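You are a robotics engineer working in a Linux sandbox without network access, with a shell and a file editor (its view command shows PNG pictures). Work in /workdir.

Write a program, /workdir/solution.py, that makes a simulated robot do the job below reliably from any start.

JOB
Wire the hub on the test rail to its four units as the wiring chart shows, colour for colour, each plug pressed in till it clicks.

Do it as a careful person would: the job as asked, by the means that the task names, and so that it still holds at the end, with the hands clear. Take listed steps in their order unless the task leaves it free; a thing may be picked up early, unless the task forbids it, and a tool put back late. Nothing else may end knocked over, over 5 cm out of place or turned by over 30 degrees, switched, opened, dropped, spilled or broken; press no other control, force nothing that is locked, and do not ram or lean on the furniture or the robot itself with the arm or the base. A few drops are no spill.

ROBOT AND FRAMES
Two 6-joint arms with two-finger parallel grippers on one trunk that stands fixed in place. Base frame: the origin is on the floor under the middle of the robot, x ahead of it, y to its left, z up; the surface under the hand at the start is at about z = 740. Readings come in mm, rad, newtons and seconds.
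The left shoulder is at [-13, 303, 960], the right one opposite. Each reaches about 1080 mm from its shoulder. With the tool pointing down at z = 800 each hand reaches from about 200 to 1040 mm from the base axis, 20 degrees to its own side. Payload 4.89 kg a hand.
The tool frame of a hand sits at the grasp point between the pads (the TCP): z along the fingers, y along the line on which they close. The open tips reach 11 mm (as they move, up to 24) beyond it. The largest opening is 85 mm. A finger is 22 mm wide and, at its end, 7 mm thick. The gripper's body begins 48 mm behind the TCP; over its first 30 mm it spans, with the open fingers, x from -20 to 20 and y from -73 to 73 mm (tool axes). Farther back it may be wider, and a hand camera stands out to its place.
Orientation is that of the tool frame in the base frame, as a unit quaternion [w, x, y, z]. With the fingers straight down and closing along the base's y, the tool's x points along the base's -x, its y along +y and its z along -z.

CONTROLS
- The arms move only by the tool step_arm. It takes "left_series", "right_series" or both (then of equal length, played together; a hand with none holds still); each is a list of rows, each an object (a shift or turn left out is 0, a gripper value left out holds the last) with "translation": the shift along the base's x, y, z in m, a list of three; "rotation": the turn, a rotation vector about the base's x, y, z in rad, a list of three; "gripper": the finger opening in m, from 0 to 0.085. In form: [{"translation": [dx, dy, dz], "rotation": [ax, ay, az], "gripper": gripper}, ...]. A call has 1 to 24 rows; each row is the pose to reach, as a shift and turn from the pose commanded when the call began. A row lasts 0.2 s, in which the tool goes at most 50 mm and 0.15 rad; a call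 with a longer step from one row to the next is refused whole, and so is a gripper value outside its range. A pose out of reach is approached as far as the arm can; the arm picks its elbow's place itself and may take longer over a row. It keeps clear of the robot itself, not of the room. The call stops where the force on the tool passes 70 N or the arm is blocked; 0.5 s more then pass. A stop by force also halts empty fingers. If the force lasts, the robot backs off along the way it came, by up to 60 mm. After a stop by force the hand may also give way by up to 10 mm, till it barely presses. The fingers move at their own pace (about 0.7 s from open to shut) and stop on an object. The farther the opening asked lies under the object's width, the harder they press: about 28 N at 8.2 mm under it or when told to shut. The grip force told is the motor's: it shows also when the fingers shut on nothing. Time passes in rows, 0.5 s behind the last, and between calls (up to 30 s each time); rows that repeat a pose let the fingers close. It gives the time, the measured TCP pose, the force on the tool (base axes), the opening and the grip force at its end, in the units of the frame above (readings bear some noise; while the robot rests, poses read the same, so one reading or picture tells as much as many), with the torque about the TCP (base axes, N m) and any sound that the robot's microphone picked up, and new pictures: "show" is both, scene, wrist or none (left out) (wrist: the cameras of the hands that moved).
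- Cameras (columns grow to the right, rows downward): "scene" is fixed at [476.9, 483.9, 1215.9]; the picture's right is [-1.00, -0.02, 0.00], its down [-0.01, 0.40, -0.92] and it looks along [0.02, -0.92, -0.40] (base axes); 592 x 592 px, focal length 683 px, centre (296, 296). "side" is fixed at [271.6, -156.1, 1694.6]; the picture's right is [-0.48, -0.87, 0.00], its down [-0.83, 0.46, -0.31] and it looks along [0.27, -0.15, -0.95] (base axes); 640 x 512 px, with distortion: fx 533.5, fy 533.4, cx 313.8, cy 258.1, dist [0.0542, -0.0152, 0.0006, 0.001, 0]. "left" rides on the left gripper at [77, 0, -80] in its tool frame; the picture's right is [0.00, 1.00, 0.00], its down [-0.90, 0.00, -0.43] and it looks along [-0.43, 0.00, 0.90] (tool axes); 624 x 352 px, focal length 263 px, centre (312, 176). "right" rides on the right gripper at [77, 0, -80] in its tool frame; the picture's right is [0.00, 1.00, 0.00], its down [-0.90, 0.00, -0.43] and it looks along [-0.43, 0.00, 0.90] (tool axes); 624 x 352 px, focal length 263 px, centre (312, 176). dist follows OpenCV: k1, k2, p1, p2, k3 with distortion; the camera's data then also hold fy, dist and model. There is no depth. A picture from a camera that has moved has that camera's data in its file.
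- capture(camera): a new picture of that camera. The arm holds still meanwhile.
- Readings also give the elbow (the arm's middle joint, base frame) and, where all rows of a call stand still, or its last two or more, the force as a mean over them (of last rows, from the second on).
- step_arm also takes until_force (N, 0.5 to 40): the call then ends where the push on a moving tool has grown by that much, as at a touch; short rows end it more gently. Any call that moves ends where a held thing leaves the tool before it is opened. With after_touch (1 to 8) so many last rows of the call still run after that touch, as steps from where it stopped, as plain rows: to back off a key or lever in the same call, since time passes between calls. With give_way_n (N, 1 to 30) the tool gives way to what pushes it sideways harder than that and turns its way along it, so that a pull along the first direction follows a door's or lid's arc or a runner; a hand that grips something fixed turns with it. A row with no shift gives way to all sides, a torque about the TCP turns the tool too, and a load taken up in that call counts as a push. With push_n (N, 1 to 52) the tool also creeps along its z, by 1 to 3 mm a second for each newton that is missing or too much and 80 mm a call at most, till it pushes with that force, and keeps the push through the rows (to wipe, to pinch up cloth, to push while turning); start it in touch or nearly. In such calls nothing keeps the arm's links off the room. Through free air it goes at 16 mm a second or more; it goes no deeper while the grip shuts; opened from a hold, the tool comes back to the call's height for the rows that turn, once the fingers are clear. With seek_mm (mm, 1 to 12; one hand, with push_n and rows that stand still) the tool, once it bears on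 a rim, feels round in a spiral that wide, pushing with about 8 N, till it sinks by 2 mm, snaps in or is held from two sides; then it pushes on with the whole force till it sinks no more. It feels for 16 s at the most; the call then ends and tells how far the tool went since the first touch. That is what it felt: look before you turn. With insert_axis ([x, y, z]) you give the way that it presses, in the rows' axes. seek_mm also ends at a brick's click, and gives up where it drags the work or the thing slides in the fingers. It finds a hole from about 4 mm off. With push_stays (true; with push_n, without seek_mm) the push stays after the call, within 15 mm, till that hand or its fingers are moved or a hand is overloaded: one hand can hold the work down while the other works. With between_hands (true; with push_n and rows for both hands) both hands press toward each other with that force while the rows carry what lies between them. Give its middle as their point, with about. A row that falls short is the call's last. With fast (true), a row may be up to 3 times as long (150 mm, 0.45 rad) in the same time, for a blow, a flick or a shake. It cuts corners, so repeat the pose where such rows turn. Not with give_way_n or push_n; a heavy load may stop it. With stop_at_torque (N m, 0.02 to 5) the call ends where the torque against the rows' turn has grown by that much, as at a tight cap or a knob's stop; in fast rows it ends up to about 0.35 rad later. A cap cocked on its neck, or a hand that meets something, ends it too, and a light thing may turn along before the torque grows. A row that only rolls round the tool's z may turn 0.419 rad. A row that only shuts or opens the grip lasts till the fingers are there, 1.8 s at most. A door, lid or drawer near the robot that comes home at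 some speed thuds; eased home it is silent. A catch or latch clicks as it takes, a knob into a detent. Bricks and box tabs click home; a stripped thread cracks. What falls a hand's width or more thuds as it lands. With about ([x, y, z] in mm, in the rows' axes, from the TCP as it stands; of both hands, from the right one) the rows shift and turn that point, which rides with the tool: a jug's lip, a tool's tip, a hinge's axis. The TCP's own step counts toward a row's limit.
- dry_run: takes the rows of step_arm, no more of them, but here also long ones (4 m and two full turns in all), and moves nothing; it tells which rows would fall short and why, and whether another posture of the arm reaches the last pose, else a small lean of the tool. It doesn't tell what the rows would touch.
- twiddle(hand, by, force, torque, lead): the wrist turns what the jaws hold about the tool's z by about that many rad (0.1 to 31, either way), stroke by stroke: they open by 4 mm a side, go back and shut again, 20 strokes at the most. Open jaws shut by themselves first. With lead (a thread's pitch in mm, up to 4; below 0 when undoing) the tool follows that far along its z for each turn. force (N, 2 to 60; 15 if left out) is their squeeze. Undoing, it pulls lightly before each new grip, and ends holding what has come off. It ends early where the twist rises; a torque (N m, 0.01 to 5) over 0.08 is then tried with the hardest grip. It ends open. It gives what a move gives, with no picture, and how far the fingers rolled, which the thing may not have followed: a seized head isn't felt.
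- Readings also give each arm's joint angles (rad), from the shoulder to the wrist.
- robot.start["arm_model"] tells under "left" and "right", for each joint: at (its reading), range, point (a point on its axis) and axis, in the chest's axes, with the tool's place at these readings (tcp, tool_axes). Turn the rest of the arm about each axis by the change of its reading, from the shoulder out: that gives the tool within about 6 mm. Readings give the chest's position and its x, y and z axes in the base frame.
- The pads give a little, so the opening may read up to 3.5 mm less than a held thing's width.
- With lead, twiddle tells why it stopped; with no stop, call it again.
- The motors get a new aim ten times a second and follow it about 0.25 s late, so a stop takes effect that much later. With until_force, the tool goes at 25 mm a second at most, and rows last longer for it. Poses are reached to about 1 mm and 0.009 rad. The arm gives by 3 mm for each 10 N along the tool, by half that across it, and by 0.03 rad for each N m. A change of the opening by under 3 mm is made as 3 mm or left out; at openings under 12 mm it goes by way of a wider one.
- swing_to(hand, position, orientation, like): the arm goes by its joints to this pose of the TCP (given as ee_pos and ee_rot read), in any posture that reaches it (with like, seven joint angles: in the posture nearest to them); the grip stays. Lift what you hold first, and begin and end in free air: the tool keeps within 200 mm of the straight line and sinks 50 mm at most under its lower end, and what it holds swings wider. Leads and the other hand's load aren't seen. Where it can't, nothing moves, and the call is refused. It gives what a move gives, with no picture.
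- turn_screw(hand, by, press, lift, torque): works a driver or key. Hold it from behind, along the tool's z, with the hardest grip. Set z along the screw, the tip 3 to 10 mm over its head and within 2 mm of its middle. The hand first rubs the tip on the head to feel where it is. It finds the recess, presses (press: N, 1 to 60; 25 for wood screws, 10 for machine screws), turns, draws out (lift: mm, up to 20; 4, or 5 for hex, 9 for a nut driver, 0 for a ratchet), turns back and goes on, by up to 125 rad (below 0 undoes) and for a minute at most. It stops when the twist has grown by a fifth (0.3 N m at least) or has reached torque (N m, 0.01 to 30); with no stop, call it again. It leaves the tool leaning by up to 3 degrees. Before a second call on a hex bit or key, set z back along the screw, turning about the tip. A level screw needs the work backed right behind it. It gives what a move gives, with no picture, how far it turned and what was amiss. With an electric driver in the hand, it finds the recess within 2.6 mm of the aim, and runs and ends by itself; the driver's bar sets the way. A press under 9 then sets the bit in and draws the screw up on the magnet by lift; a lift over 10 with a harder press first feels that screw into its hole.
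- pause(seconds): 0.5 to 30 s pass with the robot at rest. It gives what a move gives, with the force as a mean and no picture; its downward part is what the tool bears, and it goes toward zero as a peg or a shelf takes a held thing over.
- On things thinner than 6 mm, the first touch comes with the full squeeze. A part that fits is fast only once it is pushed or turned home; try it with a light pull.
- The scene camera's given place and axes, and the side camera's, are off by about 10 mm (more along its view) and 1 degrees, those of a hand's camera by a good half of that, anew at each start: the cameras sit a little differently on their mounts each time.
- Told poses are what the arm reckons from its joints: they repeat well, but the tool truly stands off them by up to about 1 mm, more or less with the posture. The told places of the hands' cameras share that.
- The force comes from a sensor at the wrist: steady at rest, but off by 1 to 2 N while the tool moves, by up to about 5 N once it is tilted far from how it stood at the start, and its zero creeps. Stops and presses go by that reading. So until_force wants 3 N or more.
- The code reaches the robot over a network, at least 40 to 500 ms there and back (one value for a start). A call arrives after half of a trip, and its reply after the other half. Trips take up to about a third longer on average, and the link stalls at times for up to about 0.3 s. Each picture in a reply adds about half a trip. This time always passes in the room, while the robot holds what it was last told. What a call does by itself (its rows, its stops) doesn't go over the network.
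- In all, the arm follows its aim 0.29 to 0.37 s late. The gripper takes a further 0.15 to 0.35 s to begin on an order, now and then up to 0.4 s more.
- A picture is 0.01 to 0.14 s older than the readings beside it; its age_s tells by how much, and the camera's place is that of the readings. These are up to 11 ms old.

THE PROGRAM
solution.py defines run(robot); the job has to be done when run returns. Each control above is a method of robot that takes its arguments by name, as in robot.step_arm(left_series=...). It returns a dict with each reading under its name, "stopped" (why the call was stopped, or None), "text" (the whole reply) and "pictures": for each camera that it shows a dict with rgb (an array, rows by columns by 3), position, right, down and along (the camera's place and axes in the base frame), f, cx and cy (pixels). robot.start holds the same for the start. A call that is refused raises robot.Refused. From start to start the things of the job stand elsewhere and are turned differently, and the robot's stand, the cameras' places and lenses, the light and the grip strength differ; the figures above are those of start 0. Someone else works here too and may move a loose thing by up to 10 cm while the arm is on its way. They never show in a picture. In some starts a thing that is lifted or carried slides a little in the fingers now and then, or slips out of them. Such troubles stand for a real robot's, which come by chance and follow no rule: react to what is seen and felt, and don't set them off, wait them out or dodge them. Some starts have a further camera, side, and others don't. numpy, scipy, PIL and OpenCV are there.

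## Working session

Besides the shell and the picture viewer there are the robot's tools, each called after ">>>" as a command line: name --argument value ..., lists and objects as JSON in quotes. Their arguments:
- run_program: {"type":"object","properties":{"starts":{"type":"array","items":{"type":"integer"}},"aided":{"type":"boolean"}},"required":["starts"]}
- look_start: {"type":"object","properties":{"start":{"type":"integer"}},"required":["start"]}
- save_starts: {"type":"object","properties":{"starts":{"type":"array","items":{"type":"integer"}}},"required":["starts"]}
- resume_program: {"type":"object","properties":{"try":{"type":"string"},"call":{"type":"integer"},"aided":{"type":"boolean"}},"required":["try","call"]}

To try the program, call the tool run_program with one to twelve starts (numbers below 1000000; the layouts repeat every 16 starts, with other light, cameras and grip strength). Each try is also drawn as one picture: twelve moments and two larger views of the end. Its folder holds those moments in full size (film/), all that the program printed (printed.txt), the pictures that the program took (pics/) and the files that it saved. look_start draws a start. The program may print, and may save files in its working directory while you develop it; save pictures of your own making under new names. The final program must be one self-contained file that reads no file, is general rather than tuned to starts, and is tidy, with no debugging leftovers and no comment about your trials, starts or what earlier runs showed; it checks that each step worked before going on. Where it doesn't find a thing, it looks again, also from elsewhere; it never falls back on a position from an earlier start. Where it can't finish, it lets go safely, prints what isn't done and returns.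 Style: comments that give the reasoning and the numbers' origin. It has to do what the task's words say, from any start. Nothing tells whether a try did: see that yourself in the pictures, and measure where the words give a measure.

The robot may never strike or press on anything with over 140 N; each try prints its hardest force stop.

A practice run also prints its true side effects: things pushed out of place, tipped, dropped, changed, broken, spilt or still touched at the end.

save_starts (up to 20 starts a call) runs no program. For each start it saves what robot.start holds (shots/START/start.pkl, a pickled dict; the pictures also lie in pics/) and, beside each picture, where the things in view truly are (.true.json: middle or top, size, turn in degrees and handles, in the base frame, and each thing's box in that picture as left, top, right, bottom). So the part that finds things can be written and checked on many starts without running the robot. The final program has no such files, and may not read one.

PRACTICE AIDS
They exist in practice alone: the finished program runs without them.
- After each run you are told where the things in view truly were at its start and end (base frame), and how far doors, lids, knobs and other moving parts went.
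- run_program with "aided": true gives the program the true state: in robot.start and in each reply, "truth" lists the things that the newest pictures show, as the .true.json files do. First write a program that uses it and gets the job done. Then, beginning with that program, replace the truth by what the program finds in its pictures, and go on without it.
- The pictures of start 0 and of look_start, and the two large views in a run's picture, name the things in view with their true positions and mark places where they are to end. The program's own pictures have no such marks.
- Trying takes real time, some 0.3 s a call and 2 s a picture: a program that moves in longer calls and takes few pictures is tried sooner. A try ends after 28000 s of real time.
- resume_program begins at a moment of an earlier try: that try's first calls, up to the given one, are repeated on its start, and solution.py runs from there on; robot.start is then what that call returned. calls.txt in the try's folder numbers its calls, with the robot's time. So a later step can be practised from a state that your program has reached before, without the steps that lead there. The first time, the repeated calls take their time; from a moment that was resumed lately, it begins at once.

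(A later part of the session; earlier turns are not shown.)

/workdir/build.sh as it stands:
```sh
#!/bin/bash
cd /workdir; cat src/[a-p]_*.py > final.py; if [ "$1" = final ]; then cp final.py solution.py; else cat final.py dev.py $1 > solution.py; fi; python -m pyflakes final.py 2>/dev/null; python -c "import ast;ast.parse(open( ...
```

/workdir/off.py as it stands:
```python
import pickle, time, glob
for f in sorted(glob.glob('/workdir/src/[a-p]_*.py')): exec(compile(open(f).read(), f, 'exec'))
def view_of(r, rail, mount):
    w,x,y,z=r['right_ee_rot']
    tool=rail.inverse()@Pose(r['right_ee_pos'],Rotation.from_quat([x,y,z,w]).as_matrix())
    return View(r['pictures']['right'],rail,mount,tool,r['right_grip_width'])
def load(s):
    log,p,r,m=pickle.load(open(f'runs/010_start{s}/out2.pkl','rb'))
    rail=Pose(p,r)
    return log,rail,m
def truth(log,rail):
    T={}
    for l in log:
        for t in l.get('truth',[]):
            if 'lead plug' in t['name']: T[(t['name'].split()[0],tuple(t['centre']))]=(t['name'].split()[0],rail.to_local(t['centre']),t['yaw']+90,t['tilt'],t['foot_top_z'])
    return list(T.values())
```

>>> run_program --starts '[0]' --aided true

```text
start 0: the program ran to its end; ended at 3860 s after 1549 calls; force stops 0; side effects: none; picture: runs/013_start0/film.png
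truly, at the start (base frame, mm): red signal lead middle [569.0, -298.0, 743.0]; red lead plug middle [663.0, -274.0, 745.0], turned -90.0 degrees; red lead plug middle [663.0, -322.0, 745.0], turned -90.0 degrees; yellow signal lead middle [551.0, -53.0, 743.0]; yellow lead plug middle [646.0, -34.0, 745.0], turned -93.0 degrees; yellow lead plug middle [644.0, -82.0, 745.0], turned -93.0 degrees; green signal lead middle [533.0, -487.0, 743.0]; green lead plug middle [616.0, -438.0, 745.0], turned -73.0 degrees; green lead plug middle [629.0, -484.0, 745.0], turned -73.0 degrees; blue signal lead middle [564.0, -174.0, 743.0]; blue lead plug middle [661.0, -174.0, 745.0], turned -105.0 degrees; blue lead plug middle [648.0, -221.0, 745.0], turned -105.0 degrees; tail servo middle [587.0, 78.0, 762.0], turned 0.0 degrees; tail servo middle [587.0, 130.0, 762.0], turned 0.0 degrees; servo arm middle [487.0, 181.0, 759.0], turned -90.0 degrees; thumb nut middle [487.0, 235.0, 764.0], turned -90.0 degrees
truly, at the end (base frame, mm): red signal lead middle [526.0, -102.0, 751.0]; red lead plug middle [508.0, -33.0, 761.0], turned 98.0 degrees; red lead plug middle [597.0, -175.0, 748.0], turned -113.0 degrees; yellow signal lead middle [495.0, -268.0, 757.0]; yellow lead plug middle [589.0, -260.0, 748.0], turned -4.0 degrees; yellow lead plug middle [498.0, -336.0, 745.0], turned -4.0 degrees; green signal lead middle [430.0, -246.0, 744.0]; green lead plug middle [529.0, -124.0, 748.0], turned -25.0 degrees; green lead plug middle [403.0, -399.0, 745.0], turned 179.0 degrees; blue signal lead middle [430.0, -399.0, 743.0]; blue lead plug middle [528.0, -389.0, 745.0], turned -99.0 degrees; blue lead plug middle [514.0, -446.0, 745.0], turned -102.0 degrees; wiring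 chart middle [845.0, -331.0, 873.0], turned -91.0 degrees; servo arm middle [487.0, 289.0, 759.0], turned -90.0 degrees; thumb nut middle [487.0, 235.0, 764.0], turned -90.0 degrees; clamp bar middle [487.0, 385.0, 746.0], turned -90.0 degrees
Not done: no way was found to go on - still empty: RECEIVER, AIRSPEED, HUB 1, HUB 2, HUB 3, HUB 4, COMPASS, TELEMETRY
```

```bash
cd /workdir && cut -c1-260 runs/013_start0/log.txt | head -75; tail -1 runs/013_start0/log.txt
```

```text
    search_rail [<691.2,-265.7,743.0|0,-0,0> 0.87]
    search_rail [<691.2,-267.7,743.0|0,-0,0> 0.62]
    search_rail [<689.1,-264.0,739.0|0,-0,0> 0.49]
    search_rail [<689.7,-265.2,743.0|0,-0,0> 0.66]
    search_rail [<693.7,-267.3,739.0|0,-0,0> 0.46]
    search_rail [<687.7,-262.7,741.0|0,-0,0> 0.62]
    search_rail [<690.8,-265.6,739.0|0,-0,0> 0.72]
    fit_rail_and_mount [<686.5,-269.5,740.8|0,-0,0> [-5.6, -1.3, -4.4] [5.9, 5.7, -0.3] 50 0.14]
    read_chart {'red': ['RECEIVER', 'HUB 2'], 'yellow': ['AIRSPEED', 'HUB 3'], 'green': ['HUB 1', 'COMPASS'], 'blue': ['HUB 4', 'TELEMETRY']}
  =find_chart 9 None face 0.0
SURVEY call 17 looks 8 t 47.30 cpu 5 seated 0  
   [r [<-24.5,-52.3,4.4|-0,0,-1> <-24.5,-4.4,4.6|-0,0,-0>]] [y [<-43.2,187.7,4.9|-3,-1,0> <-40.4,235.7,4.8|-3,-0,0>]] [g [<-57.6,-214.1,4.4|16,-2,-0> <-71.2,-168.2,4.2|16,-1,-2>]] [b [<-26.3,95.8,4.9|-15,-1,-0> <-38.6,49.4,4.7|-15,-1,-1>]]
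 >drag 17 G(0.3 <-199.4,218.8,24.3|-89,-0,0>) <-121.8,8.2,0.0|4,-0,0>
    call 22 t 66.40 <-200.0,218.8,23.1|-89,-0,0> w 3.60 F [-0.9, -0.1, 2.6]  
SURVEY call 34 looks 15 t 96.20 cpu 5 seated 0  
   [r [<-24.6,-52.3,4.7|-0,-0,-2> <-24.5,-4.3,4.9|-0,-0,-1>]] [y [<-185.9,162.6,4.8|-8,-1,0> <-183.5,265.9,5.2|7,-2,-0>]] [g [<-57.5,-214.1,4.5|16,-1,-1> <-71.1,-168.1,4.5|16,-1,-2>]] [b [<-26.2,95.7,5.2|-15,-1,-0> <-38.5,49.4,5.0|-15,-1,-1>]]
 >drag 34 G(0.2 <-186.0,110.7,24.3|78,-0,0>) <-126.1,31.6,0.0|14,-0,0>
    call 38 t 111.90 <-186.2,110.9,23.4|78,-0,0> w 15.90 F [0.1, -0.1, 0.5]  10 : the force on the tool changed by as mu 
    call 40 t 115.60 <-186.2,110.9,23.6|78,-0,0> w 3.60 F [-0.0, -0.4, 0.1]  
SURVEY call 52 looks 22 t 146.40 cpu 7 seated 0  
   [r [<-24.6,-52.3,4.8|-0,-1,-2> <-24.4,-4.3,5.1|-0,1,1>]] [y [<-185.9,162.7,4.7|-8,-1,1> <-183.5,266.1,4.9|8,-1,0>]] [g [<-57.5,-214.0,4.2|16,-2,-1> <-71.1,-167.9,4.4|16,-2,-3>]] [b [<-183.9,145.2,4.8|5,-1,-0> <-183.4,44.4,4.4|-8,-2,-1>]]
 >drag 52 G(0.3 <-181.9,-26.0,24.3|83,-0,0>) <-151.6,18.3,0.0|0,-0,0>
    call 56 t 164.50 <-182.0,-25.8,23.3|83,-0,-0> w 15.90 F [-0.3, -0.3, 0.4]  10 : the force on the tool changed by as mu 
    call 58 t 168.30 <-181.9,-25.8,23.7|83,-0,-0> w 3.20 F [-0.2, -0.1, 0.1]  
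SURVEY call 70 looks 29 t 199.10 cpu 6 seated 0  
   [r [<-186.9,-71.9,4.5|-14,-2,-1> <-180.2,27.3,4.6|3,-1,-0>]] [y [<-186.0,162.5,5.1|-8,-1,1> <-183.6,266.0,5.2|7,-1,0>]] [g [<-57.6,-214.2,4.2|16,-1,-1> <-71.2,-168.2,4.3|16,-1,-1>]] [b [<-184.2,145.2,5.0|7,-2,0> <-195.5,43.5,4.7|-13,-1,0>]]
 >drag 70 G(1.2 <-213.1,-234.6,26.6|-68,30,0>) <-64.4,61.1,0.0|-16,-0,0>
    call 75 t 219.70 <-213.2,-235.2,25.6|-69,30,-0> w 2.80 F [-1.4, 0.6, 2.9]  
SURVEY call 87 looks 36 t 252.30 cpu 7 seated 0  
   [r [<-186.9,-71.8,4.8|-14,-1,0> <-180.3,27.3,5.0|3,-1,-0>]] [y [<-185.8,162.5,5.2|-8,-0,2> <-183.5,266.0,5.2|7,-0,0>]] [g [<-184.6,-123.9,4.7|-22,-1,-1> <-186.6,-173.1,4.7|-21,-0,-3>]] [b [<-184.0,145.2,5.0|7,-1,0> <-195.6,43.5,5.1|-13,-1,0>]]
 >drag 87 G(0.3 <-332.6,-103.7,24.3|78,-0,0>) <-42.4,88.6,0.0|16,-0,0>
    call 91 t 270.10 <-332.3,-103.5,23.5|78,-0,-0> w 15.90 F [-0.0, -0.6, 0.4]  9 : the force on the tool changed by as muc 
    call 93 t 274.10 <-332.2,-103.5,23.9|78,-0,-0> w 3.20 F [-0.2, -0.2, 0.5]  
SURVEY call 105 looks 43 t 299.80 cpu 6 seated 0  
   [r [<-186.8,-71.6,4.4|-14,-1,0> <-180.3,27.3,4.6|2,-2,-1>]] [y [<-185.9,162.6,5.0|-8,-0,2> <-183.6,266.0,5.1|7,-1,0>]] [g [<-187.7,-174.6,4.2|-20,-1,-2> <-187.5,-87.2,4.5|-10,-1,1>]] [b [<-184.1,145.3,4.8|7,-2,0> <-195.6,43.5,4.7|-12,-1,0>]]
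 >drag 105 G(0.2 <-334.1,-115.9,24.3|-82,-0,0>) <-12.9,44.3,0.0|6,-0,0>
    call 109 t 317.80 <-333.9,-116.0,23.3|-82,-0,0> w 15.90 F [0.0, 0.0, 0.5]  10 : the force on the tool changed by as mu 
    call 111 t 321.50 <-333.9,-116.0,24.1|-82,-0,0> w 3.20 F [-0.1, -0.0, 0.5]  
SURVEY call 123 looks 50 t 346.60 cpu 7 seated 0  
   [r [<-186.8,-71.7,4.9|-13,-1,-1> <-180.3,27.3,4.6|2,-2,0>]] [y [<-185.9,162.5,5.3|-8,-0,2> <-183.7,265.9,5.3|7,-2,0>]] [g [<-196.5,-178.0,4.6|-22,-1,-3> <-191.7,-86.0,4.8|-14,-2,0>]] [b [<-184.2,145.3,5.1|7,-2,-0> <-195.6,43.5,4.7|-12,-1,-0>]]
 >wire 123  green <-196.5,-178.0,4.6|-22,-1,-3> COMPASS G(0.6 <-206.2,-172.8,27.0|-21,11,-3>)
 >pick_plug 123  green <-196.5,-178.0,4.6|-22,-1,-3> COMPASS G(0.6 <-206.2,-172.8,27.0|-21,11,-3>)
    call 130 t 368.40 <-206.0,-173.3,25.8|-20,11,-3> w 15.20 F [-0.6, 1.0, 3.5]  
 <pick_plug <-6.7,0.0,22.8|0,-12,-4>
  =carry 132 True face 0.0
    spot [0.0, 0.4, 0.0]
  =line_up 134 [<-7.6,0.7,23.5|0,-10,-3> <-19.7,-124.3,76.0|1,10,-3>] face 0.0
    call 136 t 389.90 <-24.5,-124.5,75.4|1,10,-3> w 15.20 F [-1.5, 0.5, -0.3]  12 : the force on the tool changed by as mu 
    spot [0.0, 0.4, 0.0]
  =line_up 139 [<-7.7,0.5,23.7|0,-11,-2> <-17.9,-124.3,74.6|1,11,-2>] face 2.1
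    call 141 t 399.40 <-24.9,-123.7,74.8|1,11,-2> w 15.20 F [-1.8, 0.0, -0.3]  10 : the force on the tool changed by as mu 
    spot [0.0, 0.1, -0.3]
  =line_up 144 [<-7.2,0.4,23.8|0,-11,-2> <-17.5,-124.4,74.5|1,11,-2>] face 2.1
    call 146 t 407.40 <-26.5,-125.3,74.0|1,11,-2> w 15.20 F [-0.2, 0.2, 0.3]  5 : the force on the tool changed by as muc 
    spot [0.0, 0.3, -0.1]
    spot [0.0, 0.7, -0.1]
  =line_up 151 [<-7.7,1.0,23.9|-0,-8,-3> <-19.0,-124.0,76.7|0,8,-3>] face 0.0
    call 153 t 420.20 <-23.7,-123.3,76.1|0,8,-3> w 15.20 F [-1.7, 0.4, -0.2]  12 : the force on the tool changed by as mu 
    spot [0.0, 0.2, -0.0]
    spot [0.0, -0.1, 0.1]
  =line_up 158 [<-7.7,0.6,24.4|0,-11,-2> <-17.9,-124.7,75.2|1,11,-3>] face 2.3
    call 160 t 432.60 <-24.7,-123.5,74.7|1,11,-3> w 15.20 F [-2.0, 0.1, -0.4]  9 : the force on the tool changed by as muc 
    spot [0.0, 0.5, -0.2]
  =line_up 163 [<-7.6,0.7,23.8|-0,-10,-2> <-17.3,-124.3,74.4|0,10,-2>] face 2.4
    call 165 t 441.10 <-25.3,-124.8,75.1|0,10,-2> w 15.20 F [-1.1, 0.2, 0.2]  6 : the force on the tool changed by as muc 
    spot [0.0, 0.3, 0.1]
  =line_up 168 [<-7.6,0.5,24.0|-0,-10,-2> <-18.4,-124.5,75.6|0,10,-2>] face 1.4
    call 170 t 450.20 <-25.1,-124.6,72.8|0,10,-2> w 15.20 F [-1.0, 0.1, -0.1]  10 : the force on the tool changed by as mu 
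    spot [0.0, 0.1, 0.1]
    spot [0.0, -0.0, 0.2]
  =line_up 175 [<-7.6,0.8,23.8|-0,-8,-2> <-17.1,-124.7,75.7|-0,8,-2>] face 1.7
    call 177 t 462.30 <-24.2,-125.6,78.1|0,8,-2> w 15.20 F [-1.0, -0.3, -0.1]  9 : the force on the tool changed by as muc 
 >put_down 178 <-6.7,0.0,22.8|0,-12,-4>
    call 181 t 477.60 <-169.7,-120.0,27.7|-0,3,0> w 14.80 F [-0.0, -0.1, 0.7]  9 : the force on the tool changed by as muc 
SURVEY call 191 looks 69 t 497.80 cpu 6 seated 0  
END real 2515.00
```

```bash
cd /workdir && wc -l src/*.py dev.py build.sh off.py && cat src/a_base.py src/b_hand.py src/c_view.py
```

```text
   75 src/a_base.py
   74 src/b_hand.py
   46 src/c_view.py
   31 src/collect.py
  104 src/d_rail.py
  160 src/e_leads.py
  104 src/f_fit.py
   31 src/g_chart.py
   75 src/h_scene.py
  152 src/i_plan.py
  346 src/j_job.py
    8 src/x0.py
   35 src/x1.py
   34 src/x2.py
   92 dev.py
    2 build.sh
   16 off.py
 1385 total
import itertools
from collections import Counter, namedtuple
from functools import cached_property

import cv2
import numpy as np
from scipy import ndimage
from scipy.optimize import isotonic_regression, least_squares
from scipy.spatial import cKDTree
from scipy.spatial.transform import Rotation

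# ---------------------------------------------------------------------------------------------
# The things of the job. Lengths are in mm, measured in calibrated hand-camera pictures.
# ---------------------------------------------------------------------------------------------

# Where each socket sits along the rail, from the hub's middle, positive to the robot's left.
SOCKETS = {"RECEIVER": 205.0, "AIRSPEED": 125.0, "HUB 1": 51.0, "HUB 2": 17.0,
           "HUB 3": -17.0, "HUB 4": -51.0, "COMPASS": -125.0, "TELEMETRY": -205.0}
COLOURS = ("red", "yellow", "green", "blue")
SOCKET_HEIGHT = 54.2        # a socket's middle above the bench
BENCH_GUESS = 740.0         # given with the task; the calibration measures it anew

# A wall runs along the bench's right edge, 330 mm from the hub's middle. The right forearm ends
# 175 mm to the right of the wrist's middle, which lies 242 mm behind the TCP (the arm's model).
WALL = -330.0
WRIST_LIMIT = WALL + 175.0
WRIST = np.array([0.0, 0.0, -242.0])

UP = np.array([0.0, 0.0, 1.0])
TOOL_DOWN = np.diag([-1.0, 1.0, -1.0])      # fingers down, closing along y, camera behind


def turn(yaw=0.0, pitch=0.0, roll=0.0):
    """Rotation from degrees: about z, then nose (x) up, then about the nose."""
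    return Rotation.from_euler("ZYX", [yaw, -pitch, roll], degrees=True).as_matrix()


def angles(rot):
    """The (yaw, pitch, roll) that turn() would take."""
    return Rotation.from_matrix(rot).as_euler("ZYX", degrees=True) * [1, -1, 1]


def spin(vector):
    return Rotation.from_rotvec(vector).as_matrix()


class Pose:
    """A place and axes (the columns of rot)."""

    def __init__(self, pos, rot):
        self.pos, self.rot = np.array(pos, float), np.array(rot, float)

    def __matmul__(self, other):
        return Pose(self.to_world(other.pos), self.rot @ other.rot)

    def inverse(self):
        return Pose(-self.pos @ self.rot, self.rot.T)

    def to_world(self, points):
        return np.asarray(points) @ self.rot.T + self.pos

    def to_local(self, points):
        return (np.asarray(points) - self.pos) @ self.rot

    def shifted(self, by):
        return Pose(self.pos + by, self.rot)

    def nudged(self, step):
        """Moved by step[:3] and turned by step[3:], both in its own axes."""
        return self @ Pose(step[:3], spin(step[3:]))


def swing_between(first, second):
    """The rotation vector that turns one pose into the other."""
    return Rotation.from_matrix(second.rot @ first.rot.T).as_rotvec()


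# ---------------------------------------------------------------------------------------------
# Moving a hand
# ---------------------------------------------------------------------------------------------

class Hand:
    """One arm, driven to absolute poses in a frame of our choice. step_arm counts from the
    commanded pose, so that is kept here, apart from the measured one."""

    def __init__(self, robot, side):
        self.robot, self.side = robot, side
        self.reply = robot.start
        self.frame = Pose(np.zeros(3), np.eye(3))
        self.aim = self.pose
        self.wrist_limit = -np.inf  # every row keeps the wrist's y above this
        self.mount = np.zeros(6)    # how the camera truly sits, against its told place

    @property
    def pose(self):
        w, x, y, z = self.reply[self.side + "_ee_rot"]
        rot = Rotation.from_quat([x, y, z, w]).as_matrix()
        return self.frame.inverse() @ Pose(self.reply[self.side + "_ee_pos"], rot)

    @property
    def width(self):
        return self.reply[self.side + "_grip_width"]

    @property
    def force(self):
        reading = self.reply.get(self.side + "_mean force") or self.reply[self.side + "_ft_force"]
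        return np.array(reading) @ self.frame.rot

    @property
    def clicked(self):
        return any(word in str(self.reply.get("heard")) for word in ("snap", "click"))

    def work_in(self, frame):
        self.aim = frame.inverse() @ self.frame @ self.aim
        self.frame = frame

    def move(self, *targets, step=40.0, grip=None, rest=1, show="none", **options):
        """Go straight through the targets, by `step` mm a row at most, and rest for some rows.
        Returns False if the robot stopped on the way."""
        path, last = [], self.aim
        for target in targets:
            shift = target.pos - last.pos
            swing = swing_between(last, target)
            count = int(max(1, np.ceil(np.linalg.norm(shift) / step), np.ceil(np.linalg.norm(swing) / 0.13)))
            path += [Pose(last.pos + shift * k / count, spin(swing * k / count) @ last.rot)
                     for k in range(1, count + 1)]
            last = target
        path += [last] * rest
        path = [p.shifted([0, max(0, self.wrist_limit - p.to_world(WRIST)[1]), 0]) for p in path]
        while path:
            part, path = path[:24], path[24:]
            rows = [{"translation": (self.frame.rot @ (p.pos - self.aim.pos) / 1000).tolist(),
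                     "rotation": (self.frame.rot @ swing_between(self.aim, p)).tolist()} for p in part]
            if grip is not None:
                rows[0]["gripper"] = grip / 1000
            self.reply = self.robot.step_arm(**{self.side + "_series": rows},
                                             show="none" if path else show, **options)
            if self.reply["stopped"]:
                self.aim = self.pose
                return False
            self.aim = part[-1]
        return True

    def look(self, *targets, **options):
        """Go through the targets and take a picture, once the arm (0.37 s late) has settled."""
        self.move(*targets, rest=2, show="wrist", **options)
        if self.side not in self.reply["pictures"]:
            self.move(rest=2, show="wrist")
        return View(self.reply["pictures"][self.side], self.frame, self.mount, self.pose, self.width)


# ---------------------------------------------------------------------------------------------
# Pictures
# ---------------------------------------------------------------------------------------------

def sample(image, pixels):
    """Bilinear values at an array of (column, row); 0 outside the picture."""
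    flat = np.asarray(pixels, np.float32).reshape(-1, 2)
    count = len(flat)
    grid = np.zeros((count // 1024 + 1) * 1024 * 2, np.float32)    # remap takes no longer rows
    grid[:2 * count] = flat.ravel()
    values = cv2.remap(image, grid.reshape(-1, 1024, 2), None, cv2.INTER_LINEAR)
    return values.reshape((-1,) + image.shape[2:])[:count].reshape(np.shape(pixels)[:-1] + image.shape[2:])


class View:
    """One picture of a hand camera, with the camera's corrected pose."""

    def __init__(self, picture, frame, mount, tool, opening):
        self.rgb = np.asarray(picture["rgb"], np.float32)
        self.darkest = self.rgb.min(axis=2)
        u, _, vt = np.linalg.svd(np.array([picture["right"], picture["down"], picture["along"]], float).T)
        self.told = frame.inverse() @ Pose(picture["position"], u @ vt)
        self.camera = self.told.nudged(mount)
        self.focal = float(picture["f"])
        self.centre = np.array([picture["cx"], picture["cy"]]) - 0.5    # pixel middles count from 0
        self.tool, self.opening = tool, opening

    @property
    def pixels(self):
        rows, columns = self.darkest.shape
        return np.stack(np.meshgrid(np.arange(columns), np.arange(rows)), -1)

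    def project(self, points, camera=None):
        local = (camera or self.camera).to_local(points)
        return local[..., :2] / np.maximum(local[..., 2:], 1.0) * self.focal + self.centre

    def rays(self, pixels):
        flat = (np.asarray(pixels, float) - self.centre) / self.focal
        return np.concatenate([flat, np.ones_like(flat[..., :1])], -1) @ self.camera.rot.T

    def on_level(self, pixels, height):
        """Where the pixels' rays meet a level plane."""
        rays = self.rays(pixels)
        return self.camera.pos + rays * (height - self.camera.pos[2]) / np.minimum(rays[..., 2:], -1e-3)
```

```bash
cd /workdir && cat src/j_job.py
```

```text
# ---------------------------------------------------------------------------------------------
# The job
# ---------------------------------------------------------------------------------------------

def camera_at(x, y, z, yaw, pitch):
    """The tool's pose that puts its camera here (it rides at 77, 0, -80)."""
    rot = turn(yaw, pitch) @ TOOL_DOWN
    return Pose(np.array([x, y, z]) - rot @ [77, 0, -80], rot)


# Camera places, as for camera_at. The first ones face the sockets from different sides and
# slopes, which tells the camera's mounting from the rail's place.
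RAIL_VIEWS = [(-150, 150, 165, -42, 35), (-150, 90, 200, 20, 20), (-190, 0, 130, 0, 48),
              (-150, -90, 200, -20, 20), (-150, -105, 165, 40, 30), (-105, 0, 210, 0, 8)]
CHART_VIEWS = [(-130, 0, 240, 0, 58), (-130, 90, 270, 0, 60), (-130, -90, 270, 0, 60), (-200, 0, 320, 0, 60)]
# These show each part of the work area at least three times.
BENCH_VIEWS = [(-45, -140, 290, 0, -20), (-60, 10, 290, 0, -20), (-45, 160, 290, 0, -20),
               (-210, 190, 290, 0, -20), (-270, 70, 290, 0, -20), (-190, -50, 290, 0, -20),
               (-260, -140, 290, 0, -20)]

CARRY_HEIGHT = 76.0     # a wired lead arches up to 60 mm over the bench
ARCH_REACH = 140.0      # and out to 130 mm from the sockets
PARKING = -335.0        # where a waiting lead's bend is put; the bench ends at -390
SNAG = 10.0             # N; a lead weighs next to nothing, so this much means it is caught


class GiveUp(Exception):
    pass


class Wiring:
    def __init__(self, robot):
        self.hand = Hand(robot, "right")
        self.chart = {}
        self.seated = {}            # socket: colour
        self.tries = Counter()
        self.lanes = None
        self.face = 0.0             # the x at which a held plug's nose is found to meet a socket

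    # ---- Getting ready ----

    def find_rail(self):
        """Find the rail and calibrate the camera on it. The hand goes low only after this."""
        hand = self.hand
        for x, y, z in [(490, -270, 160), (520, -200, 200), (440, -300, 220), (560, -100, 200)]:
            first = hand.look(camera_at(x, y, BENCH_GUESS + z, 0, 52), grip=0)
            rail, match = search_rail(first, Pose([x + 250, y, BENCH_GUESS], np.eye(3)), 130, 130,
                                      np.arange(-12, 13, 1.0), np.arange(-15, 16, 3.0))
            if match < 0.5:
                continue
            hand.wrist_limit = rail.pos[1] + WRIST_LIMIT
            views, rails = [first], [rail]
            for place in RAIL_VIEWS:
                views.append(hand.look(rail @ camera_at(*place)))
                rails.append(search_rail(views[-1], rail, 30, 30, np.arange(-3, 3.1, 0.5), np.arange(-12, 13, 2.0))[0])
            rail, mount, sightings, miss = fit_rail_and_mount(views, rails)
            if sightings >= 25 and miss < 0.5 and abs(mount[:3]).max() < 25 and abs(rail.pos[2] - BENCH_GUESS) < 15:
                hand.mount, hand.wrist_limit = mount, WRIST_LIMIT
                hand.work_in(rail)
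                return
        raise GiveUp("the test rail was not found")

    def find_chart(self):
        for place in CHART_VIEWS:
            self.chart = read_chart(self.hand.look(camera_at(*place))) or {}
            if self.chart:
                return
        raise GiveUp("the wiring chart could not be read")

    def survey(self):
        """Look the bench over, with the fingers shut so that they hide little."""
        hand = self.hand
        hand.move(raised(hand.aim, 100), rest=0)
        places = [camera_at(*place) for place in BENCH_VIEWS]
        nearest = np.argmin([np.linalg.norm(place.pos - hand.aim.pos) for place in places])
        scene = Scene([Look(hand.look(place, grip=0)) for place in places[nearest:] + places[:nearest]], self.seated)
        self.seated = dict(scene.seated)
        return scene

    # ---- Taking hold and letting go ----

    def go_over(self, grip, distance):
        """Open the fingers and bring them to this distance from the grip."""
        self.hand.move(raised(backed(grip.tool, distance), 100), grip=grip.opening, rest=0)
        return self.hand.move(backed(grip.tool, distance), step=25, until_force=SNAG)

    def close_on(self, grip):
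        """Go down into the grip, feeling for the bench, and shut. False if something was in the way."""
        hand = self.hand
        if not hand.move(backed(grip.tool, 4), step=5, until_force=5):
            return False
        if not hand.move(backed(grip.tool, -2.5 if grip.on_bench else 0), step=0.8, until_force=4):
            if (grip.tool.pos - hand.aim.pos) @ grip.tool.rot[:, 2] > 3:
                return False
            hand.move(hand.aim.shifted(0.4 * UP))
        hand.move(grip=0, rest=7)
        return True

    def let_go(self, opening):
        self.hand.move(grip=opening, rest=5)
        self.hand.move(raised(backed(self.hand.aim, 30), 100), step=15, rest=0)

    # ---- Dragging a lead by its cable ----

    def drag(self, grip, motion):
        hand = self.hand
        if self.go_over(grip, 12) and self.close_on(grip) and 1 < hand.width < 7:
            start = hand.aim.shifted(6 * UP)    # clear of cables that lie in the way
            if hand.move(start, motion @ start, step=10, until_force=SNAG):
                down = motion @ start.shifted(-4.5 * UP)
                hand.move(down, step=2, until_force=5)
        self.let_go(CABLE_OPENING)

    def plan_parking(self, scene, colour):
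        """A grip and a motion that draw a lead back by its bend into its lane."""
        cable, plugs = scene.cables[colour], scene.loose[colour]
        ends = np.array([plug.pos for plug in plugs]) if plugs else cable[[cable[:, 0].argmax()]]
        bend = cable[cKDTree(ends).query(cable)[0].argmax()]
        forward = ends.mean(axis=0) - bend
        heading = np.degrees(np.arctan2(forward[1], forward[0]))
        motion = flat_motion(bend, heading, [PARKING, self.lanes.get(colour, 0)], heading - np.clip(heading, -60, 60))
        return grip_on_cable(scene, colour, lambda point: 0.06 * np.linalg.norm(point - bend), motion), motion

    def park_a_lead(self, scene):
        """Wired leads arch over the bench before the rail, and would trap what lies there. So the
        waiting leads are drawn back first. Returns whether there was one to draw back."""
        plans = []
        for colour in COLOURS:
            plugs = scene.loose[colour]
            clear = len(plugs) == 2 and all(p.pos[0] < -ARCH_REACH and p.pos[1] > WRIST_LIMIT for p in plugs)
            if scene.ends_left(colour) == 2 and not clear and len(scene.cables[colour]) > 30 and self.tries["park", colour] < 3:
                grip, motion = self.plan_parking(scene, colour)
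                if grip:
                    # From the left first: the lanes lie further left than the leads do.
                    plans.append((grip.cost - 0.003 * self.lanes.get(colour, 0) + self.tries["park", colour], colour, grip, motion))
        if plans:
            _, colour, grip, motion = min(plans, key=lambda plan: plan[0])
            self.tries["park", colour] += 1
            self.drag(grip, motion)
        return bool(plans)

    def free_plug(self, scene, colour, plug):
        """Drag a plug that can't be taken where it lies, by its cable, to an open place."""
        own = scene.points(colour)
        others = cKDTree(np.concatenate([scene.others(colour), own[np.linalg.norm(own - plug.pos, axis=1) > 60]])[:, :2])
        partners = [p.pos for p in scene.loose[colour] if p is not plug]
        anchors = [socket_point(s) for s, c in scene.seated.items() if c == colour]
        heading = angles(plug.rot)[0]
        places = []
        for place in itertools.product(np.arange(-290, -ARCH_REACH - 10, 15.0), np.arange(-130, 270, 15.0)):
            way = np.linalg.norm(place - plug.pos[:2])
            gap = min([others.query(place)[0]] + [np.linalg.norm(p[:2] - place) for p in partners])
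            stretch = sum(max(0, np.linalg.norm(a[:2] - place) - 200) for a in anchors)
            if way > 25:
                places.append((0.01 * way + 0.1 * max(0, 40 - gap) + 0.05 * stretch, place))
        for _, place in sorted(places)[:12:3]:
            motion = flat_motion(plug.pos, heading, place, heading - np.clip(heading, -45, 45))
            grip = grip_on_cable(scene, colour, lambda point: 0.04 * np.linalg.norm(point - plug.to_world([-40, 0, 0])), motion)
            if grip:
                self.drag(grip, motion)
                return True
        return False

    # ---- Wiring ----

    def pick_plug(self, scene, colour, plug, socket, grip):
        """Take a plug, after a last look: it may have been moved. Returns its pose in the hand."""
        hand = self.hand
        if not self.go_over(grip, 22):
            return None
        look = Look(hand.look())
        now = fit_plug([look], colour, [plug], plug, np.array([3, 3, 0.4, 0.06, 0.04, 0.15]))[0]
        if np.linalg.norm(now.pos - plug.pos) > 4 or boot_seen(look, colour, now) < 0.4:
            return None
        grip = grip._replace(tool=flat_motion(plug.pos, angles(plug.rot)[0], now.pos, angles(now.rot)[0]) @ grip.tool)
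        hand.move(backed(grip.tool, 14), rest=0)
        if not self.close_on(grip) or not 13 < hand.width < 18:
            return None
        held = hand.pose.inverse() @ now
        held.pos[1] = 0     # the jaws centre it
        return held

    def see_held(self, look, colour, held):
        """The plug's pose in the hand as this look shows it; None if it isn't plainly there."""
        for _ in range(3):
            expected = look.view.tool @ held
            starts = [expected] + [expected.nudged([x, 0, 0, 0, pitch, 0]) for x in (-3, 3) for pitch in (-0.3, 0.3)]
            plug = fit_plug([look], colour, starts, expected, np.array([3, 1, 1, 0.1, 0.3, 0.1]))[0]
            held = look.view.tool.inverse() @ plug
            if np.linalg.norm(plug.pos - expected.pos) < 1.5:
                return held if boot_seen(look, colour, plug) > 0.4 else None
        return None

    def carry(self, socket, held, first_end):
        """Bring the held plug over the wired leads and down before its socket."""
        hand = self.hand
        front = tool_for_plug(socket, held)
        if front is None:
            return False
        front = front.shifted([-19, 0, 0])
        over = front.shifted((CARRY_HEIGHT - SOCKET_HEIGHT) * UP)
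        start = hand.aim.shifted(max(0, CARRY_HEIGHT - (hand.aim @ held).pos[2]) * UP)
        if first_end:
            # Sideways first, so that the other end is dragged along outside the arches.
            way = Pose([min(start.pos[0], -70), *over.pos[1:]], over.rot)
        else:
            # The lead is too short for a detour. The hand has turned before it nears the units.
            way = Pose(over.pos + (start.pos - over.pos) * 0.25, over.rot)
            way.pos[0] = min(way.pos[0], -60)
        return hand.move(start, way, over, front, step=10, until_force=SNAG)

    def line_up(self, colour, socket, held):
        """Set the nose 12 mm before the socket, by looks that show both. Returns the plug's pose
        in the hand and the tool's pose at which it would be home, or None twice."""
        hand = self.hand
        for _ in range(3):
            look = Look(hand.look())
            held = self.see_held(look, colour, held)
            home = held and tool_for_plug(socket, held)
            if not home:
                return None, None
            mouth = spot_socket(look.view, Pose(np.zeros(3), np.eye(3)), socket, 2.5)
            if mouth is None:
                mouth = socket_point(socket)
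            # A picture gives only the line of sight to the socket; touch tells how far along it.
            mouth = mouth + (mouth - look.eye) * self.face / (mouth - look.eye)[0]
            home = home.shifted(mouth - socket_point(socket))
            front = home.shifted([-19, 0, 0])
            near = np.linalg.norm(front.pos - hand.aim.pos) < 2.5 and np.linalg.norm(swing_between(hand.aim, front)) < 0.06
            if not hand.move(front, step=3, until_force=SNAG):
                return None, None
            if near:
                break
        return held, home

    def press_home(self, home):
        """Press on in steps of about 5 N (the arm gives) till the latch clicks."""
        hand = self.hand
        start = hand.force[0]
        for beyond in np.arange(0, 13, 1.5):
            hand.move(home.shifted([beyond, 0, 0]), step=0.75, rest=3)
            clicked = hand.clicked
            if clicked or start - hand.force[0] > 33:
                break
        hand.move(home.shifted([hand.pose.pos[0] - home.pos[0], 0, 0]), step=1.5, rest=2)
        return clicked

    def insert(self, colour, socket, held):
        """Feel the nose into the slot by light, straight touches, then press it home. Sliding it
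        over the rim would tip the plug in the fingers. Returns the hold that is left, if any."""
        hand = self.hand
        for side, up in [(0, 0), (0, 0), (0, -1), (0, 1), (1, 0), (-1, 0), (0, -2), (0, 2)]:
            held, home = self.line_up(colour, socket, held)
            if not home:
                return False
            home = home.shifted([0, side, up])
            hand.move(home.shifted([-10.5, 0, 0]), step=4, until_force=4, rest=0)
            hand.move(home.shifted([-3, 0, 0]), step=0.7, until_force=4)
            depth = hand.pose.pos[0] - home.pos[0] + 7     # of the nose, which is 7 mm long
            if depth > 2.5:
                if self.press_home(home):
                    return True
            else:
                self.face = np.clip(self.face + depth, -3, 3)
            if not hand.move(home.shifted([-19, 0, 0]), step=2, until_force=SNAG):
                return False
        return False

    def put_down(self, held):
        """Lay the held plug on the bench outside the arches, for a fresh grip."""
        hand = self.hand
        over = raised(hand.aim, CARRY_HEIGHT)
        spot = Pose([-ARCH_REACH - 30, np.clip(over.pos[1], -120, 250), CARRY_HEIGHT + TIP], turn(pitch=3) @ TOOL_DOWN)
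        if hand.move(over, spot, step=10, until_force=SNAG):
            low = spot.shifted(-(CARRY_HEIGHT - 14) * UP)
            if hand.move(low, step=10, until_force=5):
                hand.move(low.shifted(-13 * UP), step=1.5, until_force=4)

    def wire(self, scene, colour, plug, socket, grip):
        held = self.pick_plug(scene, colour, plug, socket, grip)
        if held:
            if self.carry(socket, held, scene.ends_left(colour) == 2) and self.insert(colour, socket, held):
                self.seated[socket] = colour
            elif self.hand.width > 8:
                self.put_down(held)
        self.let_go(PLUG_OPENING)

    def options(self, scene, colour):
        """Each way to go on with a lead, as (cost, plug, socket, grip or None)."""
        sockets = [socket for socket in self.chart[colour] if socket not in scene.seated]
        for plug, socket in itertools.product(scene.loose[colour], sockets):
            grip = grip_on_plug(scene, colour, plug, socket)
            way = socket_point(socket)[1] - plug.pos[1]
            cost = (grip.cost if grip else 20) + 0.005 * abs(way)
            # The plug on the side of its socket goes first, or its cable would cover the other.
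            cost += sum(1.5 for other in scene.loose[colour] if (other.pos[1] - plug.pos[1]) * way > 0)
            # The tilted grip for a socket by the wall needs a plug that still lies flat.
            cost += 3 * any(SOCKETS[other] < WRIST_LIMIT for other in sockets if other != socket)
            yield cost, plug, socket, grip

    def wire_an_end(self, scene):
        """Finish a lead that is begun, else begin the easiest. Returns whether anything was done."""
        plans = []
        for colour in COLOURS:
            # The lead that has to go furthest comes last, when the bench is clear for it.
            rank = -30 * (scene.ends_left(colour) == 1) + 8 * self.tries["wire", colour]
            rank += 6 * any(SOCKETS[socket] < WRIST_LIMIT for socket in self.chart[colour])
            plans += [(rank + cost, colour, *rest) for cost, *rest in self.options(scene, colour)]
        for _, colour, plug, socket, grip in sorted(plans, key=lambda plan: plan[0]):
            if grip and grip.cost < 3.5 + 2 * self.tries["free", colour]:
                self.tries["wire", colour] += 1
                self.wire(scene, colour, plug, socket, grip)
                if socket in self.seated:
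                    self.tries["wire", colour] = self.tries["free", colour] = 0
                return True
            if self.tries["free", colour] < 5 and self.free_plug(scene, colour, plug):
                self.tries["free", colour] += 1
                return True
        return False

    def work(self):
        self.find_rail()
        self.find_chart()
        for _ in range(40):
            scene = self.survey()
            if len(self.seated) == len(SOCKETS):
                return
            self.lanes = self.lanes or lanes(scene)
            if not (self.park_a_lead(scene) or self.wire_an_end(scene)):
                self.tries["idle"] += 1
                if self.tries["idle"] > 2:
                    break
        raise GiveUp("no way was found to go on")


def run(robot):
    # The right arm does the job; the left one may start in its way, and goes to its own side.
    left = Hand(robot, "left")
    left.move(Pose([420, 330, 1120], TOOL_DOWN))
    job = Wiring(robot)
    try:
        job.work()
    except GiveUp as reason:
        print("Not done:", reason, "- still empty:", ", ".join(s for s in SOCKETS if s not in job.seated))
```

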